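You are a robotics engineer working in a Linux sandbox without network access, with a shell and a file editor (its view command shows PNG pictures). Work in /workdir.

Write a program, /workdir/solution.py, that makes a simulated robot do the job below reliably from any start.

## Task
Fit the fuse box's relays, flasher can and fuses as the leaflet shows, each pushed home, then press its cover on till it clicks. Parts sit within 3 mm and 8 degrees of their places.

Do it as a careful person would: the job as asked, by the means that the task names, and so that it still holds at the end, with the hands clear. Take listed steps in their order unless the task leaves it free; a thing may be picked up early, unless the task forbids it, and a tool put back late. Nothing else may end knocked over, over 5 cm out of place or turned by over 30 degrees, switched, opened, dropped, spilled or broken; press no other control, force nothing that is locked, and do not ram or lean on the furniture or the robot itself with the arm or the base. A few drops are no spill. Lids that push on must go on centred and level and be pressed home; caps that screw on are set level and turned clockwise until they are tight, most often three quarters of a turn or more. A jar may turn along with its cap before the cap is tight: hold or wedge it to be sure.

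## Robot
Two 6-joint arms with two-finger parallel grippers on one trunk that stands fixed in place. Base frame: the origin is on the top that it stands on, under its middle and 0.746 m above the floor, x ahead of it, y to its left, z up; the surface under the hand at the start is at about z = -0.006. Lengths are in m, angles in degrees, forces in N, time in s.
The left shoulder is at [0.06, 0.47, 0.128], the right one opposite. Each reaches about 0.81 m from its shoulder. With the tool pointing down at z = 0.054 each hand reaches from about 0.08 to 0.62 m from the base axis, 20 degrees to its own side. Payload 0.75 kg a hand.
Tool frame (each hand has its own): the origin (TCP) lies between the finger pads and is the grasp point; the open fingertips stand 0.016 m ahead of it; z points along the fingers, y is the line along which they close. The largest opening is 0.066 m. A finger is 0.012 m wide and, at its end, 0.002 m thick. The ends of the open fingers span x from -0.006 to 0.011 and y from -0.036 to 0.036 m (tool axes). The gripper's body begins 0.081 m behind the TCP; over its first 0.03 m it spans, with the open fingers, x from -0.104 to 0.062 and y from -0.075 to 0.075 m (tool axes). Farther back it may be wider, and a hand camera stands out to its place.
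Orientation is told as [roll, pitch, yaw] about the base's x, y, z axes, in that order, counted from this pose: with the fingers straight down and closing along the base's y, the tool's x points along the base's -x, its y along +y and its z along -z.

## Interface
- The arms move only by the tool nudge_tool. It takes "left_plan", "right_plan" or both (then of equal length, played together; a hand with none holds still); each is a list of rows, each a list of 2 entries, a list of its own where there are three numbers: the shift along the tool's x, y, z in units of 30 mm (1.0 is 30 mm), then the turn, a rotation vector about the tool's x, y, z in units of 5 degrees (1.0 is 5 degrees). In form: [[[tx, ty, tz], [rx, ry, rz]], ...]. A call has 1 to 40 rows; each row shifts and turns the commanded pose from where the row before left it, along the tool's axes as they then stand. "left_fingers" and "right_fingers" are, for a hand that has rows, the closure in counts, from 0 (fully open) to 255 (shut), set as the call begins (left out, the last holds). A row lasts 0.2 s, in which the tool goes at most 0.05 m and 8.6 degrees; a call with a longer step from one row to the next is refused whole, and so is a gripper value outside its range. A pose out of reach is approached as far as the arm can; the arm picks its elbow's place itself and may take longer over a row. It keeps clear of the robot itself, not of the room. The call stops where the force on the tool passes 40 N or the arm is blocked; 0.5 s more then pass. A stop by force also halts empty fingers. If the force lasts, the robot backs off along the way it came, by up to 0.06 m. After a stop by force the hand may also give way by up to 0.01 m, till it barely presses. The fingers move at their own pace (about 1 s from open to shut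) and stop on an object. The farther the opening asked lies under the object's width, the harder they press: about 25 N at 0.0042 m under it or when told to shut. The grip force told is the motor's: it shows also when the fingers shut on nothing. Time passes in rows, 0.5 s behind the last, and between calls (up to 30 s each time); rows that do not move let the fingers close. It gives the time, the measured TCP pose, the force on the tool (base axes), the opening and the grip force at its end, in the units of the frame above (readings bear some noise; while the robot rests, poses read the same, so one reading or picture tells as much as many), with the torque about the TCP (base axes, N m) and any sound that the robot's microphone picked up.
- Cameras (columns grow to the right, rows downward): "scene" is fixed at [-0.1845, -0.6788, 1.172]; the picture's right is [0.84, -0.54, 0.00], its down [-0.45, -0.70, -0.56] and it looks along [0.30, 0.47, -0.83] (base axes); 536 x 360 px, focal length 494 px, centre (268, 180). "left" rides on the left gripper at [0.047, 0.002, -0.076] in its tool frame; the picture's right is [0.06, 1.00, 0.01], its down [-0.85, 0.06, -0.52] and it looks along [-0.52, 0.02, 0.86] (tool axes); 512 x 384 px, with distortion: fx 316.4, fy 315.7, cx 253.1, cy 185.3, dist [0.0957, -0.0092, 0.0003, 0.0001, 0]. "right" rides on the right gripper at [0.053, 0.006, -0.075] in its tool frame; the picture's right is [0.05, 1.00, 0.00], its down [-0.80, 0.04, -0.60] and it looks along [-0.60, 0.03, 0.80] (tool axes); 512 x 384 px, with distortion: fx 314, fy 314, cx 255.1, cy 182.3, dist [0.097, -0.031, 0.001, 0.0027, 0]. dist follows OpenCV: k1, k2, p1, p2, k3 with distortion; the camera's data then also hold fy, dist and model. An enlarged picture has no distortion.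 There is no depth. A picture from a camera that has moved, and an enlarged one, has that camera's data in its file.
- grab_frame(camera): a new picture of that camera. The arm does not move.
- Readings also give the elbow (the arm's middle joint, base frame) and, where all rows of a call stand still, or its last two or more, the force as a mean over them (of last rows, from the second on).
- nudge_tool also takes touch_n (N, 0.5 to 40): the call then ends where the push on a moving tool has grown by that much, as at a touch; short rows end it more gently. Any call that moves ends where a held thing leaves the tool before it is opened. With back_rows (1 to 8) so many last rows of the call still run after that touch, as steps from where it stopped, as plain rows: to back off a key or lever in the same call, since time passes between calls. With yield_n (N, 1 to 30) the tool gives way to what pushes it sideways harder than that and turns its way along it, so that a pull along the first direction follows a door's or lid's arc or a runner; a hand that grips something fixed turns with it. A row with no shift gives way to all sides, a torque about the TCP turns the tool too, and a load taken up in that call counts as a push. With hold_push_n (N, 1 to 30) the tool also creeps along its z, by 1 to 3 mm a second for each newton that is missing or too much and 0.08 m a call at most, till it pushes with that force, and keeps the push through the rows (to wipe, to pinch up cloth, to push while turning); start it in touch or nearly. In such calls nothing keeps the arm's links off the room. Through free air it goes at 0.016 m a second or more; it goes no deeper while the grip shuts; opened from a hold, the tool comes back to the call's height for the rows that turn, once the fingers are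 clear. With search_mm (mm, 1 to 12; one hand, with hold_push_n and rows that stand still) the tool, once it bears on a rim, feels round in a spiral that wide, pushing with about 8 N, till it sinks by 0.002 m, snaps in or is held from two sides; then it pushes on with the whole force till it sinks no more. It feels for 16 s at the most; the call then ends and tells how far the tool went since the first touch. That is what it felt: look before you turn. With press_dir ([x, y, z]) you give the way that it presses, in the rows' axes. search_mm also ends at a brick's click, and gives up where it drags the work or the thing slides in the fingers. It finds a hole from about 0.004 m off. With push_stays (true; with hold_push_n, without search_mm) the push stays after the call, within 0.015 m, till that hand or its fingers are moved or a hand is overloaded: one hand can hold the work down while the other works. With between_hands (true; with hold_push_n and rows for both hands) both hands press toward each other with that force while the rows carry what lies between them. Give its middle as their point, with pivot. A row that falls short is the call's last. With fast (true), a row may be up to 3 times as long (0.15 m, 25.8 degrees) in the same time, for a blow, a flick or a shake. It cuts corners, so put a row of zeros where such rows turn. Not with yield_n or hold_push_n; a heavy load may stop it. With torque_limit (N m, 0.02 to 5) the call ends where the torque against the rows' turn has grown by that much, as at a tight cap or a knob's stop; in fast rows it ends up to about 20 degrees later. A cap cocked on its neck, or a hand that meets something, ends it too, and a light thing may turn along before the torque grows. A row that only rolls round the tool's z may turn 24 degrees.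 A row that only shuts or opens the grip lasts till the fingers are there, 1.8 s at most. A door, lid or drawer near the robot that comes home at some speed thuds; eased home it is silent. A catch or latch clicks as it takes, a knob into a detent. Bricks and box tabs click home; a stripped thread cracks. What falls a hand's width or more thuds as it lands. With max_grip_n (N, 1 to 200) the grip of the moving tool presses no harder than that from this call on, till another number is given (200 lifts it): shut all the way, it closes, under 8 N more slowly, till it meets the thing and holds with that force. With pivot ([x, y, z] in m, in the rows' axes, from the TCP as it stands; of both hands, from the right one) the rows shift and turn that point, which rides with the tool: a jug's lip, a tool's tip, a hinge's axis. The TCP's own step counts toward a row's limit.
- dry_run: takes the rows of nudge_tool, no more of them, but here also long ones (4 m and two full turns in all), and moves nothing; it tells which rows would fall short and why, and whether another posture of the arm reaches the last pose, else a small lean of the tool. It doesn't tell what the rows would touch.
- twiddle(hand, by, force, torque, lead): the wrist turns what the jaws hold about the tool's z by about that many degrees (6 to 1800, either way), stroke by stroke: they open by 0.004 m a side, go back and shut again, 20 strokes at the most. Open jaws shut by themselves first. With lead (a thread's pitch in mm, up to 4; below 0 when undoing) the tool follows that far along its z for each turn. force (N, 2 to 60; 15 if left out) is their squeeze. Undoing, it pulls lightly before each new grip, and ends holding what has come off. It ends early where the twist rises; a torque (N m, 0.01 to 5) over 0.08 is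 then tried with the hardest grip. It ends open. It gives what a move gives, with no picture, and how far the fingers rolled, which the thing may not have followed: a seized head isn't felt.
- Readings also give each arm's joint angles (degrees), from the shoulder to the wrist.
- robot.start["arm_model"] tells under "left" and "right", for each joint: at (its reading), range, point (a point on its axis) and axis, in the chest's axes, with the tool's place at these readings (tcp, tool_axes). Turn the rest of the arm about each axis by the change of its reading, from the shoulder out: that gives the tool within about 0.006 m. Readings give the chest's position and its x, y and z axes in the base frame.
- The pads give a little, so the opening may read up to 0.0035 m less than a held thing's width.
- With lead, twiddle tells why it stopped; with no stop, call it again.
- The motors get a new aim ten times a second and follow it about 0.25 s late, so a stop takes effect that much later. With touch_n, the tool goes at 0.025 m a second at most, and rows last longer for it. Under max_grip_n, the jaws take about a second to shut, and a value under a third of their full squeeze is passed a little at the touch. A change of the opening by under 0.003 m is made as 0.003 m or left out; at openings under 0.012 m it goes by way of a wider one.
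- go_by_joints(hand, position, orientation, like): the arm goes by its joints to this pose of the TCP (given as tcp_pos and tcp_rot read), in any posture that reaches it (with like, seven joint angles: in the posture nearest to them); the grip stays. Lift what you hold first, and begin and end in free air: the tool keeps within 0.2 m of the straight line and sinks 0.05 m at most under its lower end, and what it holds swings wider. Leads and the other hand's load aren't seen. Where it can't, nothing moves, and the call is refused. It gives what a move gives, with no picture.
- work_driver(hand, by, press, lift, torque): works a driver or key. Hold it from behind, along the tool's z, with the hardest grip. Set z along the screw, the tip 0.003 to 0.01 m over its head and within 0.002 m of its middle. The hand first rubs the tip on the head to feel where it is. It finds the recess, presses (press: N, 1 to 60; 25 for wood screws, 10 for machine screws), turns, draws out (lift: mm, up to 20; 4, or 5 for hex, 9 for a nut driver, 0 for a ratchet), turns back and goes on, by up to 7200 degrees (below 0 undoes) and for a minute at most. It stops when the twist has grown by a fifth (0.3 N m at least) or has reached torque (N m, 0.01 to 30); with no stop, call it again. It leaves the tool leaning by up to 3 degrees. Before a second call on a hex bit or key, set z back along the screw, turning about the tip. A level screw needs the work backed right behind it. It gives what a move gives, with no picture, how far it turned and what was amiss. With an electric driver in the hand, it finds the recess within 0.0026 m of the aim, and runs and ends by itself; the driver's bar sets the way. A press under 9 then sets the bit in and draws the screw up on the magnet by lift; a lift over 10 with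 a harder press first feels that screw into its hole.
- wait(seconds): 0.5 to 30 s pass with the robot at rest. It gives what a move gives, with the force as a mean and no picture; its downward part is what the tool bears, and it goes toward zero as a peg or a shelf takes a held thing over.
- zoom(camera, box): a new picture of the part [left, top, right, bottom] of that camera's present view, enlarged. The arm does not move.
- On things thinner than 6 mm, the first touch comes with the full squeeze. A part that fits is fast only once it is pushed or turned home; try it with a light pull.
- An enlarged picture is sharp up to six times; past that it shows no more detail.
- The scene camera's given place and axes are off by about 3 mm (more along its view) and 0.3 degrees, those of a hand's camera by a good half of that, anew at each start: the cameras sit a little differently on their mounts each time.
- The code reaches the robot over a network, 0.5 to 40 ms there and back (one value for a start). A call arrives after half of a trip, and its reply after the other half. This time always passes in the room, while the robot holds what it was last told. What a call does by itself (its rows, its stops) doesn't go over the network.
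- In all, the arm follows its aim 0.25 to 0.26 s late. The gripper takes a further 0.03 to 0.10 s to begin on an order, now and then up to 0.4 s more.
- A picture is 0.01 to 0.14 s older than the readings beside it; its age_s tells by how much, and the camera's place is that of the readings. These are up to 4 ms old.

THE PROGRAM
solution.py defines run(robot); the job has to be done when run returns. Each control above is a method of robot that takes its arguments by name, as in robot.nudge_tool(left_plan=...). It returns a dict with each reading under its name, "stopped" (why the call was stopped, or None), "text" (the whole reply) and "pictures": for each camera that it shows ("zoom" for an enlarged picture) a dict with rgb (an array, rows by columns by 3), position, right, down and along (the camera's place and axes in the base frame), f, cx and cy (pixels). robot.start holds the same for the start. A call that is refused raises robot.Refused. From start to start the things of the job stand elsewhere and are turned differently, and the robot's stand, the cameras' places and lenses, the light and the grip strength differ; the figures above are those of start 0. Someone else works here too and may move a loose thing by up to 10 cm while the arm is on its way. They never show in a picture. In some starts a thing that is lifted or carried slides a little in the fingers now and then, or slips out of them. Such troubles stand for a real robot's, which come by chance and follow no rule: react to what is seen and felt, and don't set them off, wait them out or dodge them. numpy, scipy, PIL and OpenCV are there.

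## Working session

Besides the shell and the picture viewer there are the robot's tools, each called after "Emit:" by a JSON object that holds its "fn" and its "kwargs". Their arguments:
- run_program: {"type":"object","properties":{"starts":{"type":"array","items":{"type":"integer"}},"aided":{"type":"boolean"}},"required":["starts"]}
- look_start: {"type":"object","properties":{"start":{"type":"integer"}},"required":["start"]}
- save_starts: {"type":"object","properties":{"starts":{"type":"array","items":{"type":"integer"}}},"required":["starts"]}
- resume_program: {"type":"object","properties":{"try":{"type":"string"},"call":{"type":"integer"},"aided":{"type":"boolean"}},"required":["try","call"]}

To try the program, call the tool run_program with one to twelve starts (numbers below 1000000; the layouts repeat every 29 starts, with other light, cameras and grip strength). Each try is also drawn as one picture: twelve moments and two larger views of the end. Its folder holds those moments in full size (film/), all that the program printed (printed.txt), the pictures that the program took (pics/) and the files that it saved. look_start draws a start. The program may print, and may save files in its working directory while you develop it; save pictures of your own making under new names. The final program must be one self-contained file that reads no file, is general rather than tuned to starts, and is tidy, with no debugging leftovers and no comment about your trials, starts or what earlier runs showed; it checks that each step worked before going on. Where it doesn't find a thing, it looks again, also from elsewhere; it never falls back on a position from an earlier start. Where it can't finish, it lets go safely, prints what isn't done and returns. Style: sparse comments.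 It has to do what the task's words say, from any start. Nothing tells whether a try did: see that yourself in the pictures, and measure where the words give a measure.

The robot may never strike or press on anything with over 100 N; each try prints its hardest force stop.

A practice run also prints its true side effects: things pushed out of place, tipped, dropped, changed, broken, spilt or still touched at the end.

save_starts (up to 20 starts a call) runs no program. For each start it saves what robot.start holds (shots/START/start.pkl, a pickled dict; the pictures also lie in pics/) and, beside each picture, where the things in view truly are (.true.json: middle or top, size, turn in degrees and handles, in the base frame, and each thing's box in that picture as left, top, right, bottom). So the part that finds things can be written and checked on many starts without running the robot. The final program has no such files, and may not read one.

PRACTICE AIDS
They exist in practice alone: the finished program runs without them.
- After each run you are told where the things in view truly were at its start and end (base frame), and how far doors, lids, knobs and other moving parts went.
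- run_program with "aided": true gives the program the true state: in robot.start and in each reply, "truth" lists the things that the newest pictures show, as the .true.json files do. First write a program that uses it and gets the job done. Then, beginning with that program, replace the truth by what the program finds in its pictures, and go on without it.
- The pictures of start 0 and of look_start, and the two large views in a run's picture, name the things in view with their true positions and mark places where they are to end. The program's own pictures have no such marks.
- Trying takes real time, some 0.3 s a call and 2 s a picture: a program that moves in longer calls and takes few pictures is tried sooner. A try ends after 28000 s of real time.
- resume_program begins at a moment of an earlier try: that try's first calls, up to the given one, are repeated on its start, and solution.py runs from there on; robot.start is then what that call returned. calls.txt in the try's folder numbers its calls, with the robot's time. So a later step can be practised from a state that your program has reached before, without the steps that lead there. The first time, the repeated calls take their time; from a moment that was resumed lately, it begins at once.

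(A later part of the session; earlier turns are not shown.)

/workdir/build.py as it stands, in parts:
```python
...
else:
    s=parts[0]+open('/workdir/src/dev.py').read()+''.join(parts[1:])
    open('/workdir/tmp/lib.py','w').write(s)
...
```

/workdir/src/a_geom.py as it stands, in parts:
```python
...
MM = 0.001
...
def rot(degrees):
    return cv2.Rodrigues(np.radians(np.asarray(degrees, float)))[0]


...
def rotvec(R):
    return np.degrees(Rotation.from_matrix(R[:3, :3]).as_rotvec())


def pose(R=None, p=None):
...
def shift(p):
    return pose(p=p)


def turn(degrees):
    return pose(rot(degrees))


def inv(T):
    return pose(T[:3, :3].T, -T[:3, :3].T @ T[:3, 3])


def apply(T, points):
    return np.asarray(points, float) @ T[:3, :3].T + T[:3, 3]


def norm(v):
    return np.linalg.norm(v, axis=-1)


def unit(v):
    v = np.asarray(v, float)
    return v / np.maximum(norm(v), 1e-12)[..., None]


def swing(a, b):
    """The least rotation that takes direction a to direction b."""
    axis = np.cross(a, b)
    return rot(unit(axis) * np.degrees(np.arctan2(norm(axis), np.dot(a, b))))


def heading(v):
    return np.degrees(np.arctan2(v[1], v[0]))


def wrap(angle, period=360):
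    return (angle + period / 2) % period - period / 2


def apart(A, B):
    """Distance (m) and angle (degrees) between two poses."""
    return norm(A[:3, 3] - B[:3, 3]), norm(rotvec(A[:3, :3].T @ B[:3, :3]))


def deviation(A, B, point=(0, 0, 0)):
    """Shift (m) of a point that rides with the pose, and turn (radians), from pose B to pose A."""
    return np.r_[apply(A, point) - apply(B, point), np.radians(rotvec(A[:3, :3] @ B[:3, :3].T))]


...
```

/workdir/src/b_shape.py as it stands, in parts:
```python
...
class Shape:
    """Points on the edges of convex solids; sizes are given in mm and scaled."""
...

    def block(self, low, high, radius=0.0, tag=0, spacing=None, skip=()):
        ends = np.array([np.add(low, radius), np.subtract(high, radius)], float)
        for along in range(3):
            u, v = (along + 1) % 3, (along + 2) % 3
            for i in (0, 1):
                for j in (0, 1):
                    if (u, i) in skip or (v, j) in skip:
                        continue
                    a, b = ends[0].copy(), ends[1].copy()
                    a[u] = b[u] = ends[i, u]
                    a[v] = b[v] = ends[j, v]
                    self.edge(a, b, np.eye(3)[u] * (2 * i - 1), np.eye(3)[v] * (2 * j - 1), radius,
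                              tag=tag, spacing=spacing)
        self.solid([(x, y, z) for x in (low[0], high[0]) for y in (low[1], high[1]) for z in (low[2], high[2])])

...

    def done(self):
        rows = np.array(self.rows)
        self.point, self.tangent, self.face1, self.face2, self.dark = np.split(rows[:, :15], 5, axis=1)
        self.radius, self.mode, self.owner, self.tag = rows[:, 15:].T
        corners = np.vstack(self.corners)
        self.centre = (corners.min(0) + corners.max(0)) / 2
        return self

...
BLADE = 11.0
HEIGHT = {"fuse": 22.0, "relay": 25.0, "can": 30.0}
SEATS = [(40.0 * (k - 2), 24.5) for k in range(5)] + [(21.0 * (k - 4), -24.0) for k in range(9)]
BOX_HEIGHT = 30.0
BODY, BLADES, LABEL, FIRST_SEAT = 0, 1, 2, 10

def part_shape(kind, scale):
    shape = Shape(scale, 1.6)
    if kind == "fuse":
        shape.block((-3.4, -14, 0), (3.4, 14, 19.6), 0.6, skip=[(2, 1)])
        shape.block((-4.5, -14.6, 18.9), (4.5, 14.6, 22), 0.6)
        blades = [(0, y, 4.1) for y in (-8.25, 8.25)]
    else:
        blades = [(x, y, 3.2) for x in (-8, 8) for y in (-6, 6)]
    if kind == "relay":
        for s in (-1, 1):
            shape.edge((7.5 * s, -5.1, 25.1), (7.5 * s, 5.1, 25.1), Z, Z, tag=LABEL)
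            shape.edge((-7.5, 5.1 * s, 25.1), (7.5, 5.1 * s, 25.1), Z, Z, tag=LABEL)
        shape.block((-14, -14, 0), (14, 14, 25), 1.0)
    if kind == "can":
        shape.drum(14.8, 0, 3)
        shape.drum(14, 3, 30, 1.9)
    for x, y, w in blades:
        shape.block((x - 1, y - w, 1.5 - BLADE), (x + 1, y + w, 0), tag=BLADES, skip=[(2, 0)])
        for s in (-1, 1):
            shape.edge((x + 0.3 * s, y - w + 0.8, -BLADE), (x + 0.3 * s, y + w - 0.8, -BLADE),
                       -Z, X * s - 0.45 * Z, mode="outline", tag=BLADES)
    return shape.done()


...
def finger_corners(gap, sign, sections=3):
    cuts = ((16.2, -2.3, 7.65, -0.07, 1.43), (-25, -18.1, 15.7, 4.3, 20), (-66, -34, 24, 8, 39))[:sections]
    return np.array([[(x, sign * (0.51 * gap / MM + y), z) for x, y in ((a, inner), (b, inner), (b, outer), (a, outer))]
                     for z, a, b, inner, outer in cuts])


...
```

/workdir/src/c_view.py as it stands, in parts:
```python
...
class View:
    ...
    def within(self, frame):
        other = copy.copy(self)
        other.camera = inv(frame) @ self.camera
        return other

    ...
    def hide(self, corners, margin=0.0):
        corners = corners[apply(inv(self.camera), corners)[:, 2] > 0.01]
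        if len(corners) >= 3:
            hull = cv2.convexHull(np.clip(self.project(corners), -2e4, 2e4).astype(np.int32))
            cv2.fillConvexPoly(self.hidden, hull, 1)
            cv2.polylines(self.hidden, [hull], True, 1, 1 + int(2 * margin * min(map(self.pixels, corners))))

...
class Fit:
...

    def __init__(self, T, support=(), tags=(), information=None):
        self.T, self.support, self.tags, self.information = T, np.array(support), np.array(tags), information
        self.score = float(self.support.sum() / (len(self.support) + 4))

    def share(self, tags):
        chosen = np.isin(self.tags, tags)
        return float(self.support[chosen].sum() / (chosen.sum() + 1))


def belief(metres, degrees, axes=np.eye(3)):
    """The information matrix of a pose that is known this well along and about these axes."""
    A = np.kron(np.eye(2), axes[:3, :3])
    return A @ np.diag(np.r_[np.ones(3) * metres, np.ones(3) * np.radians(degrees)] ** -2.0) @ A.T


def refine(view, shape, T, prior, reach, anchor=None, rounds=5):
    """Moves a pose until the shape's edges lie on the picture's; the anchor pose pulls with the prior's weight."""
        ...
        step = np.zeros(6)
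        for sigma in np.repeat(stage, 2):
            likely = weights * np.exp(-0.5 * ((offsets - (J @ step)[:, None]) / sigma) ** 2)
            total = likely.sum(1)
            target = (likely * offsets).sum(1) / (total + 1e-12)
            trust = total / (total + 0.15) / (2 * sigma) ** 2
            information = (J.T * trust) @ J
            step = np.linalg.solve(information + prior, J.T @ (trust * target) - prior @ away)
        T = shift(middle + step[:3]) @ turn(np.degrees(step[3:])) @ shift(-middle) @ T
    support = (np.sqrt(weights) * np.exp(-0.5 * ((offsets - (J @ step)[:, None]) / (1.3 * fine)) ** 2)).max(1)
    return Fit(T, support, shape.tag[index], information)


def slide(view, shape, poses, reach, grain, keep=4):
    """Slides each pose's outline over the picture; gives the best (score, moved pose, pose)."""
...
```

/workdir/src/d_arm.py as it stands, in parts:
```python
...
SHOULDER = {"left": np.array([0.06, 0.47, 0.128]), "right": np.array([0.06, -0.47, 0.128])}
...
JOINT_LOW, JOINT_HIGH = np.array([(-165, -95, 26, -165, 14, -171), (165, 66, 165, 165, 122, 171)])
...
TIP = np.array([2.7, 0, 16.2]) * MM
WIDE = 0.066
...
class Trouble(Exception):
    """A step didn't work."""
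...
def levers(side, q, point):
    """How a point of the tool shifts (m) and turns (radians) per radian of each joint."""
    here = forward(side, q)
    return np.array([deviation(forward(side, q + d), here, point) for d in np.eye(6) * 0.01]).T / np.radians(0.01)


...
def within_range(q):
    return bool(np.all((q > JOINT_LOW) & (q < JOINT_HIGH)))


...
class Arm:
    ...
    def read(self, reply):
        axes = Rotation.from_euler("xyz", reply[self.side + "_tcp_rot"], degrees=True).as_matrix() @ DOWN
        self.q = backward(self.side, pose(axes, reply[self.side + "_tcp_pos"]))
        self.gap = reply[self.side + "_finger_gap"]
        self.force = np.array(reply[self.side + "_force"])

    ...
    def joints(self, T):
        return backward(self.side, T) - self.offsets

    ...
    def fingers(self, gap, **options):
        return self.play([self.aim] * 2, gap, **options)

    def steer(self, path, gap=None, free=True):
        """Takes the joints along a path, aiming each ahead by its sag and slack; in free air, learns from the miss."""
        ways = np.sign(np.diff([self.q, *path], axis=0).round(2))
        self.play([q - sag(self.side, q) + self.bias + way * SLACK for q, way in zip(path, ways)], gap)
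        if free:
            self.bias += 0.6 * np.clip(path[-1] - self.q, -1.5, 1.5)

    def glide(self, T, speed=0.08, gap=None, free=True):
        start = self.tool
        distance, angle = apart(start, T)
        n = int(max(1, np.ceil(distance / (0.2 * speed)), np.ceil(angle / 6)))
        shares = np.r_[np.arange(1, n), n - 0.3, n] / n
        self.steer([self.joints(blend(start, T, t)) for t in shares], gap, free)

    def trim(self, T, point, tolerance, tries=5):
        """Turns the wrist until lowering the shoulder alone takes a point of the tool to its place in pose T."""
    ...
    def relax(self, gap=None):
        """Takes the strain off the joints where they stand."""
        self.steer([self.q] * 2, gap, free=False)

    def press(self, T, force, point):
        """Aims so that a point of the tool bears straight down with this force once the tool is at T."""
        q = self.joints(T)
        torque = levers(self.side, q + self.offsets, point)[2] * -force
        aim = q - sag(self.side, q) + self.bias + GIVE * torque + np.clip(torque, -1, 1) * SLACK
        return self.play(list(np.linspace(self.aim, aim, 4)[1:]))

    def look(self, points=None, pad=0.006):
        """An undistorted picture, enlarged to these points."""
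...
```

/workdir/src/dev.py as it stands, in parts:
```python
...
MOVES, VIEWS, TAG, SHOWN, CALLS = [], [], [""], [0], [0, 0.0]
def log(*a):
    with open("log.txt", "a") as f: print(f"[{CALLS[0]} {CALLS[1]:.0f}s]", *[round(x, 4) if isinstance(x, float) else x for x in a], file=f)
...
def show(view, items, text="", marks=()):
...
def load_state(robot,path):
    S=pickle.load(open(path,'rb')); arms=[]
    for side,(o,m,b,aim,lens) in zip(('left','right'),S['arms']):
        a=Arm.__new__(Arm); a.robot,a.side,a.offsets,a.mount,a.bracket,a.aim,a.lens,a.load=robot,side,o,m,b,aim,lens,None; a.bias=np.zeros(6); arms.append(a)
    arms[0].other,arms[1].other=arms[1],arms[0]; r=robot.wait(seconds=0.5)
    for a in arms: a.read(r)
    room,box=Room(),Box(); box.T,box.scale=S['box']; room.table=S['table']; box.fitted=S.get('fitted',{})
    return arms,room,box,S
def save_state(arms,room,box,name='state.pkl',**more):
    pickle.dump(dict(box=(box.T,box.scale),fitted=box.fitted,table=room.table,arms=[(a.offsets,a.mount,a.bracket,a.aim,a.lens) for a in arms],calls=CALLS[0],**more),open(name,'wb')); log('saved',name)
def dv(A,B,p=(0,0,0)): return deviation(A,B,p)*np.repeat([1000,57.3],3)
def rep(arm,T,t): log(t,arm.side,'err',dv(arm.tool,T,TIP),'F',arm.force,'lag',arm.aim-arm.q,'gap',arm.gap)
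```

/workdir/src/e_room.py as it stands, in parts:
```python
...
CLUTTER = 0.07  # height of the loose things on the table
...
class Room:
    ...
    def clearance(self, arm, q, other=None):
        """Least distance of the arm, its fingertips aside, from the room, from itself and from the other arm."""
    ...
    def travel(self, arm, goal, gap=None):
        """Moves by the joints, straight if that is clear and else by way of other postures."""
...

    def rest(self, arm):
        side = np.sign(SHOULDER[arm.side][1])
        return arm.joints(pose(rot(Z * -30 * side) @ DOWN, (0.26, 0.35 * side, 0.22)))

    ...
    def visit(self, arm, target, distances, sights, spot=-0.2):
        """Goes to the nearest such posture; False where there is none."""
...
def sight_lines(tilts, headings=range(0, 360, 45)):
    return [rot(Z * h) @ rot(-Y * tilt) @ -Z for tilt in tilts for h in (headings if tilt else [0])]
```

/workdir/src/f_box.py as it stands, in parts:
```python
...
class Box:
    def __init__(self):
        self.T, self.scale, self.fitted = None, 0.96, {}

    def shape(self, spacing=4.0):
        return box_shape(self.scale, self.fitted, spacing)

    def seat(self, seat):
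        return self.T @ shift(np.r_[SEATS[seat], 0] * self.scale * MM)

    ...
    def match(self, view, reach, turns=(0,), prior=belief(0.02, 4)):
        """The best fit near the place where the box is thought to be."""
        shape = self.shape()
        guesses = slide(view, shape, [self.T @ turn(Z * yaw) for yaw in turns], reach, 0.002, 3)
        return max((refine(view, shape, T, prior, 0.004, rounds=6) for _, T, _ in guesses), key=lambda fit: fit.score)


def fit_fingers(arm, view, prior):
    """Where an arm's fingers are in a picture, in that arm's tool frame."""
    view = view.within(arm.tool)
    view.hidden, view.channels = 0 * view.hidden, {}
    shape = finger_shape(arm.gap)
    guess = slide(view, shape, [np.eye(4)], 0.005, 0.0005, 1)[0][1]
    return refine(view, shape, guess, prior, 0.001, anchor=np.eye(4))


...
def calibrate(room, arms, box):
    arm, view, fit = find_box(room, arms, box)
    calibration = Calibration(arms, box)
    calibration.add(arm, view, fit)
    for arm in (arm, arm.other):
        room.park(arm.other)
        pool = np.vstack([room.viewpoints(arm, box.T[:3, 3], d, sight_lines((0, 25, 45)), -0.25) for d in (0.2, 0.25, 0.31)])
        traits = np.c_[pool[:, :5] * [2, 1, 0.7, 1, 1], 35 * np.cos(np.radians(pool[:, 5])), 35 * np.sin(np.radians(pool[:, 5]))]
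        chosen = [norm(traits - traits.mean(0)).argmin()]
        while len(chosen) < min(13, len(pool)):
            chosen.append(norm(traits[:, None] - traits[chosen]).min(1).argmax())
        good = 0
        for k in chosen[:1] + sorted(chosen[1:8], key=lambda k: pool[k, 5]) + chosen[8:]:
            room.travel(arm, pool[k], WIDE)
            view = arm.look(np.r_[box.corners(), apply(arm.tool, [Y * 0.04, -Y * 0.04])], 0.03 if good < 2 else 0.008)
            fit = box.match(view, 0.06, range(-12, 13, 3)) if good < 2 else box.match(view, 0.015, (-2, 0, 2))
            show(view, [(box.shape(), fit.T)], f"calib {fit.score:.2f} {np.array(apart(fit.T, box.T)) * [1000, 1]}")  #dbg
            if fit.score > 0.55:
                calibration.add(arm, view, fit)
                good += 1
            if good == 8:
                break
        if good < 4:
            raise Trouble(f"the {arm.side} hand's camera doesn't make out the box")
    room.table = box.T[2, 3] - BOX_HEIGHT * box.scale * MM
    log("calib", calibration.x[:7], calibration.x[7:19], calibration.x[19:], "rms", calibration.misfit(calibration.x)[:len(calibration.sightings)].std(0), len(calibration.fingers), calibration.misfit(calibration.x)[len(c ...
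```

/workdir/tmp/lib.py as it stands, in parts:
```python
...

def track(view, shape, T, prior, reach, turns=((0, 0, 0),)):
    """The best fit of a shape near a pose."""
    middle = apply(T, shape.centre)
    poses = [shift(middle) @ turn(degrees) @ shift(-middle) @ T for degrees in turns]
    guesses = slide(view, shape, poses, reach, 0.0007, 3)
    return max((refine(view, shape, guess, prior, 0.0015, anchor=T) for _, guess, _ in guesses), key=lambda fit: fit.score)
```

View /workdir/tmp/m.png

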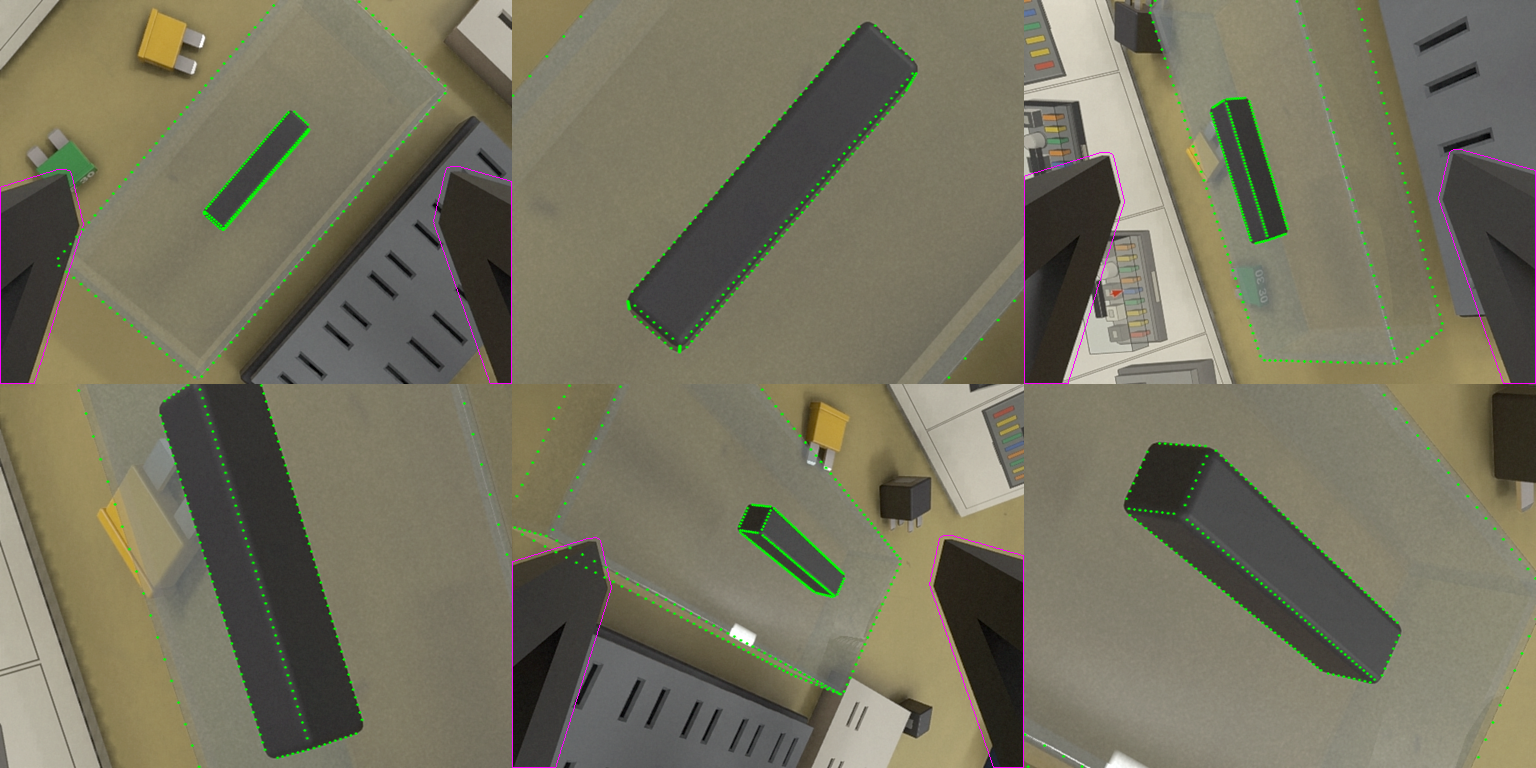

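```bash
cd /workdir && python - <<'EOF'
s=open('src/b_shape.py').read()
s=s.replace("def block(self, low, high, radius=0.0, tag=0, spacing=None, skip=()):","def block(self, low, high, radius=0.0, skip=(), **marks):")
s=s.replace("""np.eye(3)[v] * (2 * j - 1), radius,
                              tag=tag, spacing=spacing)""","np.eye(3)[v] * (2 * j - 1), radius, **marks)")
s=s.replace('''HEIGHT = {"fuse": 22.0, "relay": 25.0, "can": 30.0}''','''HEIGHT = {"fuse": 22.0, "relay": 25.0, "can": 30.0, "cover": 62.0}''')
s=s.replace("BOX_HEIGHT = 30.0\nBODY, BLADES, LABEL, FIRST_SEAT = 0, 1, 2, 10","BOX_HEIGHT, LEDGE = 30.0, 10.0\nBODY, BLADES, LABEL, GLASS, FIRST_SEAT = 0, 1, 2, 3, 10")
s=s.replace('''    shape = Shape(scale, 1.6)
''','''    shape = Shape(scale, 1.6)
    if kind == "cover":
        shape.block((-35, -7, 46), (35, 7, 62), 2, mode="outline")
        shape.block((-106.5, -50.5, 0), (106.5, 50.5, 46), 0.3, tag=GLASS, spacing=10, skip=[(2, 0)])
        return shape.done(Z * 54 * shape.unit)
''')
s=s.replace("def done(self):","def done(self, centre=None):").replace("self.centre = (corners.min(0) + corners.max(0)) / 2","self.centre = (corners.min(0) + corners.max(0)) / 2 if centre is None else centre")
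open('src/b_shape.py','w').write(s)
s=open('src/a_geom.py').read()
s=s.replace('''def turn(degrees):
    return pose(rot(degrees))''','''def turn(degrees, centre=(0, 0, 0)):
    R = rot(degrees)
    return pose(R, centre - R @ centre)''')
open('src/a_geom.py','w').write(s)
s=open('src/c_view.py').read()
s=s.replace("T = shift(middle + step[:3]) @ turn(np.degrees(step[3:])) @ shift(-middle) @ T","T = shift(step[:3]) @ turn(np.degrees(step[3:]), middle) @ T")
s=s.replace("def __init__(self, T, support=(), tags=(), information=None):","def __init__(self, T, support=(), tags=(), information=0):")
s+='''def track(view, shape, T, prior, reach, turns=((0, 0, 0),)):
    """The best fit of a shape near a pose."""
    guesses = slide(view, shape, [turn(degrees, apply(T, shape.centre)) @ T for degrees in turns], reach, 0.0007, 3)
    fits = [refine(view, shape, guess, prior, 0.0015, anchor=T) for guess in [T] + [guess for _, guess, _ in guesses]]
    return max(fits, key=lambda fit: fit.score - 5 * norm(deviation(fit.T, T, shape.centre)[:3]))


'''
open('src/c_view.py','w').write(s)
s=open('src/e_room.py').read()
s=s.replace('''    def rest(self, arm):''','''    def above(self, arm, T, hang=0.0):
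        """A pose over T that clears the loose things, leaning outward if the arm needs that to reach it."""
        tip = apply(T, TIP)
        rise = shift(Z * max(self.table + CLUTTER + hang + 0.005 - tip[2], 0.04))
        outward = unit(np.cross(tip - SHOULDER[arm.side], Z))
        poses = [rise @ turn(outward * lean, tip) @ T for lean in (0, 5, 10, 15, 20, -5, -10, -20)]
        return next((P for P in poses if within_range(arm.joints(P))), None)

    def strain(self, arm, poses):
        """How awkward these tool poses are for an arm: 0 is easy, infinite is impossible."""
        q = np.array([arm.joints(T) for T in poses if T is not None])
        if len(q) < len(poses) or not within_range(q) or np.ptp(q, axis=0).max() > 60:
            return np.inf
        room = self.clearance(arm, q).min()
        edge = np.minimum(q - JOINT_LOW, JOINT_HIGH - q).min(0)
        return np.inf if room < 0.002 else 2 * max(1 - room / 0.025, 0) + np.clip(1 - edge / [5, 5, 20, 5, 8, 8], 0, 1).sum()

    def rest(self, arm):''')
open('src/e_room.py','w').write(s)
s=open('src/f_box.py').read()
s=s.replace('''

def fit_fingers(''','''
    def follow(self, view, reach=0.008):
        """Updates the box's pose from a picture; False if it isn't about where it was."""
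        fit = self.match(view, reach, (-2, 0, 2), belief([0.003, 0.003, 0.0005], [0.2, 0.2, 1.5]))
        show(view, [(self.shape(), fit.T)], f"box {fit.score:.2f} n{len(fit.support)} {dv(fit.T, self.T).round(1)}")  #dbg
        if fit.score > 0.5:
            self.T = pose(rot(Z * heading(fit.T[:, 0])), np.r_[fit.T[:2, 3], self.T[2, 3]])
            self.seen = fit.T
        return fit.score > 0.5


def fit_fingers(''')
s=s.replace("return self.T @ shift(np.r_[SEATS[seat], 0] * self.scale * MM)","return self.seen @ shift((-Z * LEDGE if seat is None else np.r_[SEATS[seat], 0]) * self.scale * MM)")
s=s.replace("        self.T, self.scale, self.fitted = None, 0.96, {}","        self.T = self.seen = None\n        self.scale, self.fitted = 0.96, {}")
s=s.replace("    room.table = box.T[2, 3] -","    box.seen = box.T\n    room.table = box.T[2, 3] -")
s=s.replace("refine(view, shape, T, prior, 0.004, rounds=6)","refine(view, shape, T, prior, 0.004, self.T, 6)")
open('src/f_box.py','w').write(s)
s=open('src/dev.py').read()
s=s.replace("box.T,box.scale=S['box'];","box.T,box.scale=S['box']; box.seen=box.T;")
open('src/dev.py','w').write(s)
EOF
cat > src/g_part.py <<'EOF'
# ---------------------------------------------------------------- parts

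def grasp(point, approach, closing):
    """The tool pose with the fingertips at a point."""
    return pose(np.c_[np.cross(closing, approach), closing, approach], point) @ shift(-TIP)


class Part:
    """T is its pose where it lies. In a hand, held is its pose in the tool frame and end is where it is held from."""

    def __init__(self, kind, scale):
        self.kind, self.unit, self.shape = kind, scale * MM, part_shape(kind, scale)
        self.hang = 0.05 if kind == "cover" else 0.025
        self.colour = self.T = self.held = self.end = None
        self.across = Y if kind == "cover" else X

    @property
    def middle(self):
        return apply(self.T, self.shape.centre)

    def width(self, closing):
        return self.unit * (14 if self.kind == "cover" else 6.8 if self.kind == "fuse" and abs(closing[0]) > 0.7 else 28)

    def corners(self, T):
        return apply(T, np.vstack(self.shape.corners[:1 if self.kind == "cover" else None]))

    def grasps(self, end):
        """Tool poses in the part's frame that hold it from its 'head', its 'foot' or its 'side'."""
        height = HEIGHT[self.kind]
        if end == "side":
            middle, depth = {"fuse": (9.5, 3.4), "relay": (12.5, 4), "can": (16, 4)}[self.kind]
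            ways = [(Z * middle + way * depth, way, np.cross(Z, way)) for way in (-self.across, self.across)]
        elif end == "head":
            ways = [(Z * (height - (13 if self.kind == "cover" else 11)), -Z, self.across)]
        else:
            ways = [(Z * (height - 16), Z, self.across)]
        return [grasp(point * self.unit, approach, sign * closing) for point, approach, closing in ways for sign in (1, -1)]

    def upper_end(self):
        """The end that faces up where it lies; this settles across which faces a hand takes it over."""
        up = self.T[2, :3]
        if abs(up[2]) > 0.7:
            return "head" if up[2] > 0 else "foot"
        self.across = rot(Z * (heading(up) if self.kind == "can" else 90 * round(heading(up) / 90))) @ X
        return "side"

    def resting_poses(self, place, yaws, rare=False):
        """Poses on a level surface, with the middle over a place on it."""
        attitudes, poses = [rot(Y * {"fuse": 87, "relay": 90, "can": 92, "cover": 0}[self.kind])], []
        if rare:
            rolls = range(20, 180, 20) if self.kind == "can" else [90]
            attitudes = [rot(Y * 90) @ rot(Z * roll) for roll in rolls] + [np.eye(3)] + [rot(X * 180)] * (self.kind != "fuse")
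        for R in attitudes:
            low = ((np.vstack(self.shape.corners) - self.shape.centre) @ R[2]).min()
            poses += [pose(rot(Z * yaw) @ R, place - Z * low) @ shift(-self.shape.centre) for yaw in yaws]
        return poses


EOF
cat > src/h_hands.py <<'EOF'
# ---------------------------------------------------------------- handling

class Lost(Trouble):
    """A thing isn't where it was."""


class Hands:
    """Picks parts up, passes them from hand to hand until one holds them by the head, and pushes them home."""

    def __init__(self, room, arms, box):
        self.room, self.arms, self.box = room, arms, box

    def seating(self, arm, seat, held):
        """The easier way round to set a part that is held so into a seat: its strain and its yaw."""
        def strain(yaw):
            T = self.box.seat(seat) @ turn(Z * yaw) @ inv(held)
            return self.room.strain(arm, [T, shift(Z * 0.04) @ T, self.room.above(arm, T, 0.03)])
        return min((strain(yaw), yaw) for yaw in (0, 180))

    def routes(self, part, seat):
        """The effort left from each (arm, end held), and the end to be taken next."""
        ends = ("head", "foot", "side")
        left = {(arm, end): (np.inf, None) for arm in self.arms for end in ends}
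        for arm in self.arms:
            left[arm, "head"] = self.seating(arm, seat, inv(part.grasps("head")[0]))[0], None
        for _, (arm, end), then in itertools.product(range(3), list(left), ends):
            effort = left[arm.other, then][0] + (1.2 if "side" in (end, then) else 1.6)
            if then != end and effort < left[arm, end][0]:
                left[arm, end] = effort, then
        return left

    def next_end(self, routes, arm, end, approach):
        """Effort and end for the other hand, given the direction (in the part) from which this one holds."""
        if end != "side":
            return routes[arm, end]
        return min((routes[arm.other, then][0] + 1.2, then) for then, sign in (("head", 1), ("foot", -1))
                   if sign * approach[2] > -0.25)

    def plan_pick(self, part, seat):
        end, routes, options = part.upper_end(), self.routes(part, seat), []
        tilts = (0, 12, -12, 25, -25, 38, -38, 50, -50)[:9 if end == "side" else 5]
        for arm, base, tilt, lean in itertools.product(self.arms, part.grasps(end), tilts, (0, 5, -5)):
            grip = base @ turn(Y * tilt, TIP) @ turn(X * lean, TIP)
            T = self.off_table(part.T @ grip, part)
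            if T[2, 2] > -0.5:
                continue
            if end == "head" and routes[arm, end][1] is None or part.kind == "cover":
                effort, then = self.seating(arm, seat, inv(grip))[0], None
            else:
                effort, then = self.next_end(routes, arm, end, grip[:3, 2])
            effort += abs(tilt) / 35 + abs(lean) / 5 + 0.2 * (grip[2, 0] * (1 if then == "head" else -1) < -0.5)
            if effort < min(options, default=(np.inf,))[0]:
                before = T @ shift(-Z * 0.025)
                effort += self.room.strain(arm, [T, before, self.room.above(arm, before, part.hang)])
                options.append((effort, len(options), arm, grip))
        effort, _, arm, grip = min(options, default=(np.inf,) * 4)
        if effort == np.inf:
            raise Trouble(f"no hand can take the {part.kind} where it lies")
        log("plan", arm.side, end, effort, grip[:3, 2], grip[:3, 0], {(a.side[0], e): (round(v[0], 1), v[1]) for (a, e), v in routes.items() if e == "head"})  #dbg
        return arm, grip

    def off_table(self, T, part):
        lowest = apply(T, np.r_[finger_corners(0.03, 1)[0], finger_corners(0.03, -1)[0]] * MM)[:, 2].min()
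        return shift(Z * max(part.corners(part.T)[:, 2].min() + 0.6 * MM - lowest, 0)) @ T

    def move_in(self, arm, T, tolerance):
        """Glides to a pose, and once more if it came to rest too far off."""
        for _ in range(3):
            arm.glide(T, 0.05)
            rep(arm, T, "  in")  #dbg
            if np.all(np.abs(deviation(inv(T) @ arm.tool, np.eye(4), TIP)[:3]) < np.array(tolerance) * MM):
                break

    def grip(self, arm, part, T, end):
        """Shuts the fingers on a part that is at T; they centre it and turn it square."""
        arm.fingers(0)
        held = inv(arm.tool) @ T
        closing = np.cross(Z, part.across) if end == "side" else part.across
        if not -0.0045 < arm.gap - part.width(closing) < 0.003:
            raise Trouble(f"the {arm.side} hand missed the {part.kind}")
        closing = held[:3, :3] @ closing
        held = turn(rotvec(swing(closing * np.sign(closing[1]), Y)), TIP) @ held
        part.held, part.end = shift(-Y * apply(held, Z * apply(inv(held), TIP)[2])[1]) @ held, end
        arm.load, arm.other.load = part, None

    def feel(self, arm):
        part = arm.load
        if arm.gap < part.width(part.held[1, :3]) * 0.5:
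            arm.load = None
            raise Lost(f"the {part.kind} slipped out of the {arm.side} hand")

    def check_hold(self, arm, prior=belief([0.001, 0.0005, 0.001], [1.5, 2, 1])):
        """Measures how the part sits in the fingers; gives how far its foot has shifted."""
        self.feel(arm)
        part = arm.load
        view = arm.look(part.corners(arm.tool @ part.held), 0.008).within(arm.tool)
        fit = refine(view, part.shape, part.held, prior, 0.002)
        slid = track(view, part.shape, part.held, belief([0.006, 0.0007, 0.006], [3, 15, 2]), 0.008,
                     [Y * angle for angle in range(-24, 25, 6)])
        show(view, [(part.shape, fit.T), (part.shape, slid.T)][:1 + (slid.score > fit.score + 0.06)], f"own {fit.score:.2f} {slid.score:.2f} {dv(fit.T, part.held).round(1)} {dv(slid.T, part.held).round(1)}")  #dbg
        fit = slid if slid.score > fit.score + 0.06 else fit
        if fit.score < 0.3:
            raise Trouble(f"the {part.kind} can't be made out in the {arm.side} hand")
        moved, part.held = apart(fit.T, part.held)[0], fit.T
        return moved

    def pick(self, part, seat):
        TAG[0] = "pick"  #dbg
        arm, grip = self.plan_pick(part, seat)
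        opening = part.width(grip[:3, 1]) + 0.014
        before = self.off_table(part.T @ grip, part) @ shift(-Z * 0.025)
        self.room.travel(arm, arm.joints(self.room.above(arm, before)), opening + 0.01)
        for reach in (0.012, 0.004):
            view = arm.look(part.corners(part.T), 0.006 + reach)
            fit = track(view, part.shape, part.T, belief([0.005, 0.005, 0.002], [1.5, 1.5, 4]), reach, (-4 * Z, 0 * Z, 4 * Z))
            show(view, [(part.shape, fit.T)], f"pre {fit.score:.2f} {dv(fit.T, part.T, part.shape.centre).round(1)}")  #dbg
            if fit.score < 0.45:
                raise Lost(f"the {part.kind} isn't where it lay")
            part.T = fit.T
            T = self.off_table(part.T @ grip, part)
            if reach > 0.01:
                arm.glide(T @ shift(-Z * 0.025), gap=opening)
        self.move_in(arm, T, (2, 3, 1.2 if part.kind == "fuse" else 2.5))
        self.grip(arm, part, part.T, part.upper_end())
        arm.glide(T @ shift(-Z * 0.025))
        self.rise(arm)
        self.feel(arm)
        return arm

    def rise(self, arm, gap=None):
        T = self.room.above(arm, arm.tool, arm.load.hang if arm.load else 0.0)
        if T is None:
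            arm.steer([arm.q - [0, 12, 0, 0, 0, 0]], gap)
        else:
            arm.glide(T, 0.13, gap)

    def plan_meeting(self, giver, end):
        """Where to hold the part out, and the other hand's grip on it."""
        part, taker, options = giver.load, giver.other, []
        toward = -Y * np.sign(SHOULDER[giver.side][1])
        for grip in part.grasps(end):
            a, b = part.held[2, :3], grip[:3, 2]
            line = unit(a - b)
            down = unit(np.cross(line, np.cross(a + b + 0.01 * grip[:3, 0], line)))
            base = np.c_[-Z, toward, np.cross(-Z, toward)] @ np.c_[down, line, np.cross(down, line)].T
            rolls = range(0, 360, 30) if norm(a + b) < 0.5 else (0, 25, -25)
            for z, x, roll in itertools.product((0.115, 0.15, 0.19, 0.24), (0.26, 0.32), rolls):
                H = pose(rot(Y * roll) @ base, (x, 0, self.room.table + z))
                effort = 8 * z + abs(x - 0.26) * 4 + norm(a + b) * abs(wrap(roll)) / 100
                if effort < min(options, default=(np.inf,))[0]:
                    for arm, T in ((giver, H @ inv(part.held)), (taker, H @ grip)):
                        effort += self.room.strain(arm, [T, T @ shift(-Z * 0.06)]) + 0.25 * (1 - T[2, 0])
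                        effort += abs(arm.joints(T)[5] - arm.q[5]) / 1000
                    options.append((effort, len(options), H, grip))
        effort, _, H, grip = min(options)
        if effort == np.inf:
            raise Trouble("the hands can't meet")
        log("meet", end, effort, H[:3, 3], giver.joints(H @ inv(part.held)), taker.joints(H @ grip), self.room.clearance(taker, taker.joints(H @ grip), giver.joints(H @ inv(part.held))))  #dbg
        return H, grip

    def hand_over(self, giver, end):
        TAG[0] = "hand"  #dbg
        part, taker = giver.load, giver.other
        H, grip = self.plan_meeting(giver, end)
        self.room.travel(giver, giver.joints(H @ inv(part.held)))
        self.feel(giver)
        self.room.travel(taker, taker.joints(H @ grip @ shift(-Z * 0.06)), part.width(grip[:3, 1]) + 0.018)
        self.check_hold(giver, belief([0.002, 0.0005, 0.0015], [2, 4, 1.5]))
        H = giver.tool @ part.held
        taker.glide(H @ grip @ shift(-Z * 0.03))
        view = taker.look(part.corners(H))
        fit = track(view, part.shape, H, belief(0.001, 1), 0.006)
        show(view, [(part.shape, fit.T)], f"taker {fit.score:.2f} {dv(fit.T, H, part.shape.centre).round(1)}")  #dbg
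        H = fit.T if fit.score > 0.45 else H
        self.feel(giver)
        self.move_in(taker, H @ grip, (2, 2, 1.5))
        opening = giver.gap + 0.014
        self.grip(taker, part, H, end)
        giver.fingers(opening)
        giver.glide(giver.tool @ shift(-Z * 0.06))
        self.feel(taker)
        view = giver.look(part.corners(taker.tool @ part.held), 0.008).within(taker.tool)
        prior = belief([0.002, 0.002, 0.002], [2, 4, 15 if part.kind == "can" else 2])
        fit = track(view, part.shape, part.held, prior, 0.005, (-6 * Y, 0 * Y, 6 * Y))
        show(view, [(part.shape, fit.T)], f"giver {fit.score:.2f} {fit.share([BLADES]):.2f} {dv(fit.T, part.held, part.shape.centre).round(1)}")  #dbg
        if fit.score > 0.45:
            part.held = turn(rotvec(fit.T @ inv(part.held)), TIP) @ part.held
        return taker

    def bring(self, arm, seat):
        """Passes the part on until a hand holds it ready for its seat; gives that arm."""
        part = arm.load
        for _ in range(4):
            effort, end = self.next_end(self.routes(part, seat), arm, part.end, part.held[2, :3])
            if end is None or effort == np.inf or part.kind == "cover":
                break
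            arm = self.hand_over(arm, end)
        return arm

    def set_in(self, arm, seat):
        """Lowers the part until its blades, or the cover's rim, have entered; gives the tool's pose for home."""
        TAG[0] = "insert"  #dbg
        part, cover = arm.load, seat is None
        strain, yaw = self.seating(arm, seat, part.held)
        if strain == np.inf or part.end != "head":
            raise Trouble(f"the {arm.side} hand can't reach the seat")

        def over(height, nudge=(0, 0)):
            return self.box.seat(seat) @ shift(np.r_[nudge, height]) @ turn(Z * yaw) @ inv(part.held)

        entry = (LEDGE if cover else BLADE) * part.unit
        self.room.travel(arm, arm.joints(self.room.above(arm, over(0.03), part.hang)))
        self.feel(arm)
        view = arm.look(self.box.corners())
        view.hide(part.corners(arm.tool @ part.held), 0.003)
        if not self.box.follow(view) and not cover:
            raise Lost("the box isn't where it stood")
        for nudge in np.array([(0, 0), (0, 0), (1.3, 0), (-1.3, 0), (0, 1.5), (0, -1.5)]) * MM:
            self.check_hold(arm)
            if deviation(arm.tool, over(0))[2] > 0.055:
                arm.glide(over(0.045, nudge))
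            arm.glide(over(entry + 0.004, nudge), 0.05)
            rep(arm, over(entry + 0.004, nudge), "  low")  #dbg
            self.check_hold(arm)
            foot = apply(part.held, -Z * (0 if cover else entry))
            arm.trim(over(entry - 0.0005, nudge), foot, (0.4 * MM, 0.2) if cover else (0.6 * MM, 1.5))
            drop = deviation(over(entry - 0.005), arm.tool, foot)[2] / levers(arm.side, arm.q + arm.offsets, foot)[2, 1]
            arm.steer([arm.q + np.degrees(drop) * t * np.eye(6)[1] for t in (0.3, 0.6, 0.8, 1)], free=False)
            log("  entered", dv(arm.tool, over(0), foot), arm.force)  #dbg
            self.feel(arm)
            if deviation(arm.tool, over(0), foot)[2] > entry - 0.0025:
                arm.press(shift(-Z * 0.001) @ arm.tool, 4, foot)
                log("  again", dv(arm.tool, over(0), foot), arm.force)  #dbg
            if deviation(arm.tool, over(0), foot)[2] < entry - 0.0025:
                return over(0)
            arm.glide(shift(Z * 0.015) @ arm.tool)
        raise Trouble(f"the {part.kind} doesn't enter its seat")

    def push_home(self, arm, home):
        """Presses harder and harder until the tool has stopped sinking; gives its height and whether it clicked."""
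        point = apply(arm.load.held, np.zeros(3)) if arm.load else TIP
        start, clicked, force = arm.tool, False, 8
        height = first = deviation(start, home, point)[2]
        for _ in range(12):
            force = min(force + np.clip(32 - arm.force[2], -3, 6), 36)
            reply = arm.press(shift(Z * (height - first - 0.001)) @ start, force, point)
            clicked |= "click" in reply["text"].lower()
            sunk, height = height - deviation(arm.tool, home, point)[2], deviation(arm.tool, home, point)[2]
            log("  push", force, dv(arm.tool, home, point), arm.force, arm.gap, clicked)  #dbg
            if sunk < 0.4 * MM and arm.force[2] > (20 if clicked else 29):
                break
        arm.press(arm.tool, 1, point)
        return height, clicked

    def let_go(self, arm):
        arm.relax(arm.gap + 0.008)
        arm.load = None
        arm.glide(arm.tool @ shift(-Z * 0.02), 0.05)
        self.rise(arm, WIDE)


EOF
cat > src/t5.py <<'EOF'
def seek(room,box,arms,kind,xy):
    A=arms[xy[1]<0]; part=Part(kind,box.scale); place=np.r_[xy,room.table]; TAG[0]='seek'
    room.visit(A,place,(0.25,0.3),sight_lines((0,15)),0)
    v=A.look(place+Z*0.02,0.06); g=slide(v,part.shape,part.resting_poses(place,range(0,360,6),False),0.015,0.001,5)
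    f=max((refine(v,part.shape,T,belief([.01,.01,.002],[1,1,10]),0.002) for _,T,_ in g),key=lambda f:f.score); part.T=f.T; show(v,[(part.shape,f.T)],f'find {f.score:.2f} {apply(f.T,part.shape.centre)*1000}')
    return part
def run(robot):
    arms,room,box,S=load_state(robot,'/workdir/runs/014_start9/state.pkl'); room.back=0.5; H=Hands(room,arms,box)
    for kind,xy,seat in (('relay',(0.379,-0.27),0),('relay',(0.284,-0.336),4),('can',(0.204,-0.294),3),('fuse',(0.055,0.093),5),('fuse',(0.161,-0.147),13),('fuse',(0.451,-0.003),6),('cover',(0.363,0.014),None)):
        part=seek(room,box,arms,kind,xy); A=H.bring(H.pick(part,seat),seat); save_state(arms,room,box,f'state{seat}.pkl',held=part.held)
        log('home',H.push_home(A,H.set_in(A,seat))); H.let_go(A)
        if seat is not None: box.fitted[seat]=kind
        box.follow(A.look())
EOF
python build.py src/t5.py
```

```text
1277 lines
```

Emit:
{"fn": "resume_program", "kwargs": {"try": "014_start9", "call": 36}}

```text
start 9: the program crashed; ended at 271 s after 175 calls; force stops 0; side effects: fx relay4 is still touched; picture: runs/015_start9/film.png
truly, at the start (base frame, m): fuse box middle [0.25, -0.016, 0.01], turned -82.0 degrees; red fuse middle [0.055, 0.093, -0.001], turned 22.0 degrees; yellow fuse middle [0.386, 0.181, -0.001], turned 119.0 degrees; yellow fuse middle [0.451, -0.003, -0.001], turned -148.0 degrees; green fuse middle [0.16, -0.044, -0.001], turned -46.0 degrees; blue fuse middle [0.161, -0.147, -0.001], turned 119.0 degrees; orange fuse middle [0.144, 0.087, -0.001], turned -36.0 degrees; green fuse middle [0.442, 0.089, -0.001], turned -1.0 degrees; yellow fuse middle [0.385, 0.233, -0.001], turned 63.0 degrees; orange fuse middle [0.384, 0.295, -0.001], turned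 73.0 degrees; black relay middle [0.379, -0.27, 0.009], turned -47.0 degrees; white relay middle [0.284, -0.336, 0.009], turned 166.0 degrees; black relay middle [0.478, -0.091, 0.009], turned -123.0 degrees; flasher can middle [0.204, -0.294, 0.009], turned -34.0 degrees; black relay middle [0.138, -0.241, 0.009], turned -46.0 degrees; fuse box cover middle [0.363, 0.014, 0.025], turned -81.0 degrees
truly, at the end (base frame, m): fuse box middle [0.248, -0.014, 0.01], turned -81.0 degrees; red fuse middle [0.055, 0.093, -0.001], turned 22.0 degrees; yellow fuse middle [0.386, 0.181, -0.001], turned 119.0 degrees; yellow fuse middle [0.451, -0.003, -0.001], turned -148.0 degrees; green fuse middle [0.16, -0.044, -0.001], turned -46.0 degrees; blue fuse middle [0.161, -0.147, -0.001], turned 119.0 degrees; orange fuse middle [0.144, 0.087, -0.001], turned -36.0 degrees; green fuse middle [0.442, 0.089, -0.001], turned -1.0 degrees; yellow fuse middle [0.385, 0.233, -0.001], turned 63.0 degrees; orange fuse middle [0.384, 0.295, -0.001], turned 73.0 degrees; black relay middle [0.259, 0.065, 0.03], turned 99.0 degrees; white relay middle [0.284, -0.084, 0.03], turned 99.0 degrees; black relay middle [0.478, -0.091, 0.009], turned -123.0 degrees; flasher can middle [0.277, -0.051, 0.057], turned -80.0 degrees; black relay middle [0.138, -0.241, 0.009], turned -46.0 degrees; fuse box cover middle [0.363, 0.014, 0.025], turned -81.0 degrees
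Traceback (most recent call last):
  File "solution.py", line 128, in run
    try: job(Counted(robot))
         ~~~^^^^^^^^^^^^^^^^
  File "solution.py", line 1273, in run
    log('home',H.push_home(A,H.set_in(A,seat))); H.let_go(A)
                             ~~~~~~~~^^^^^^^^
  File "solution.py", line 1238, in set_in
    raise Trouble(f"the {part.kind} doesn't enter its seat")
<run_path>.Trouble: the can doesn't enter its seat
```

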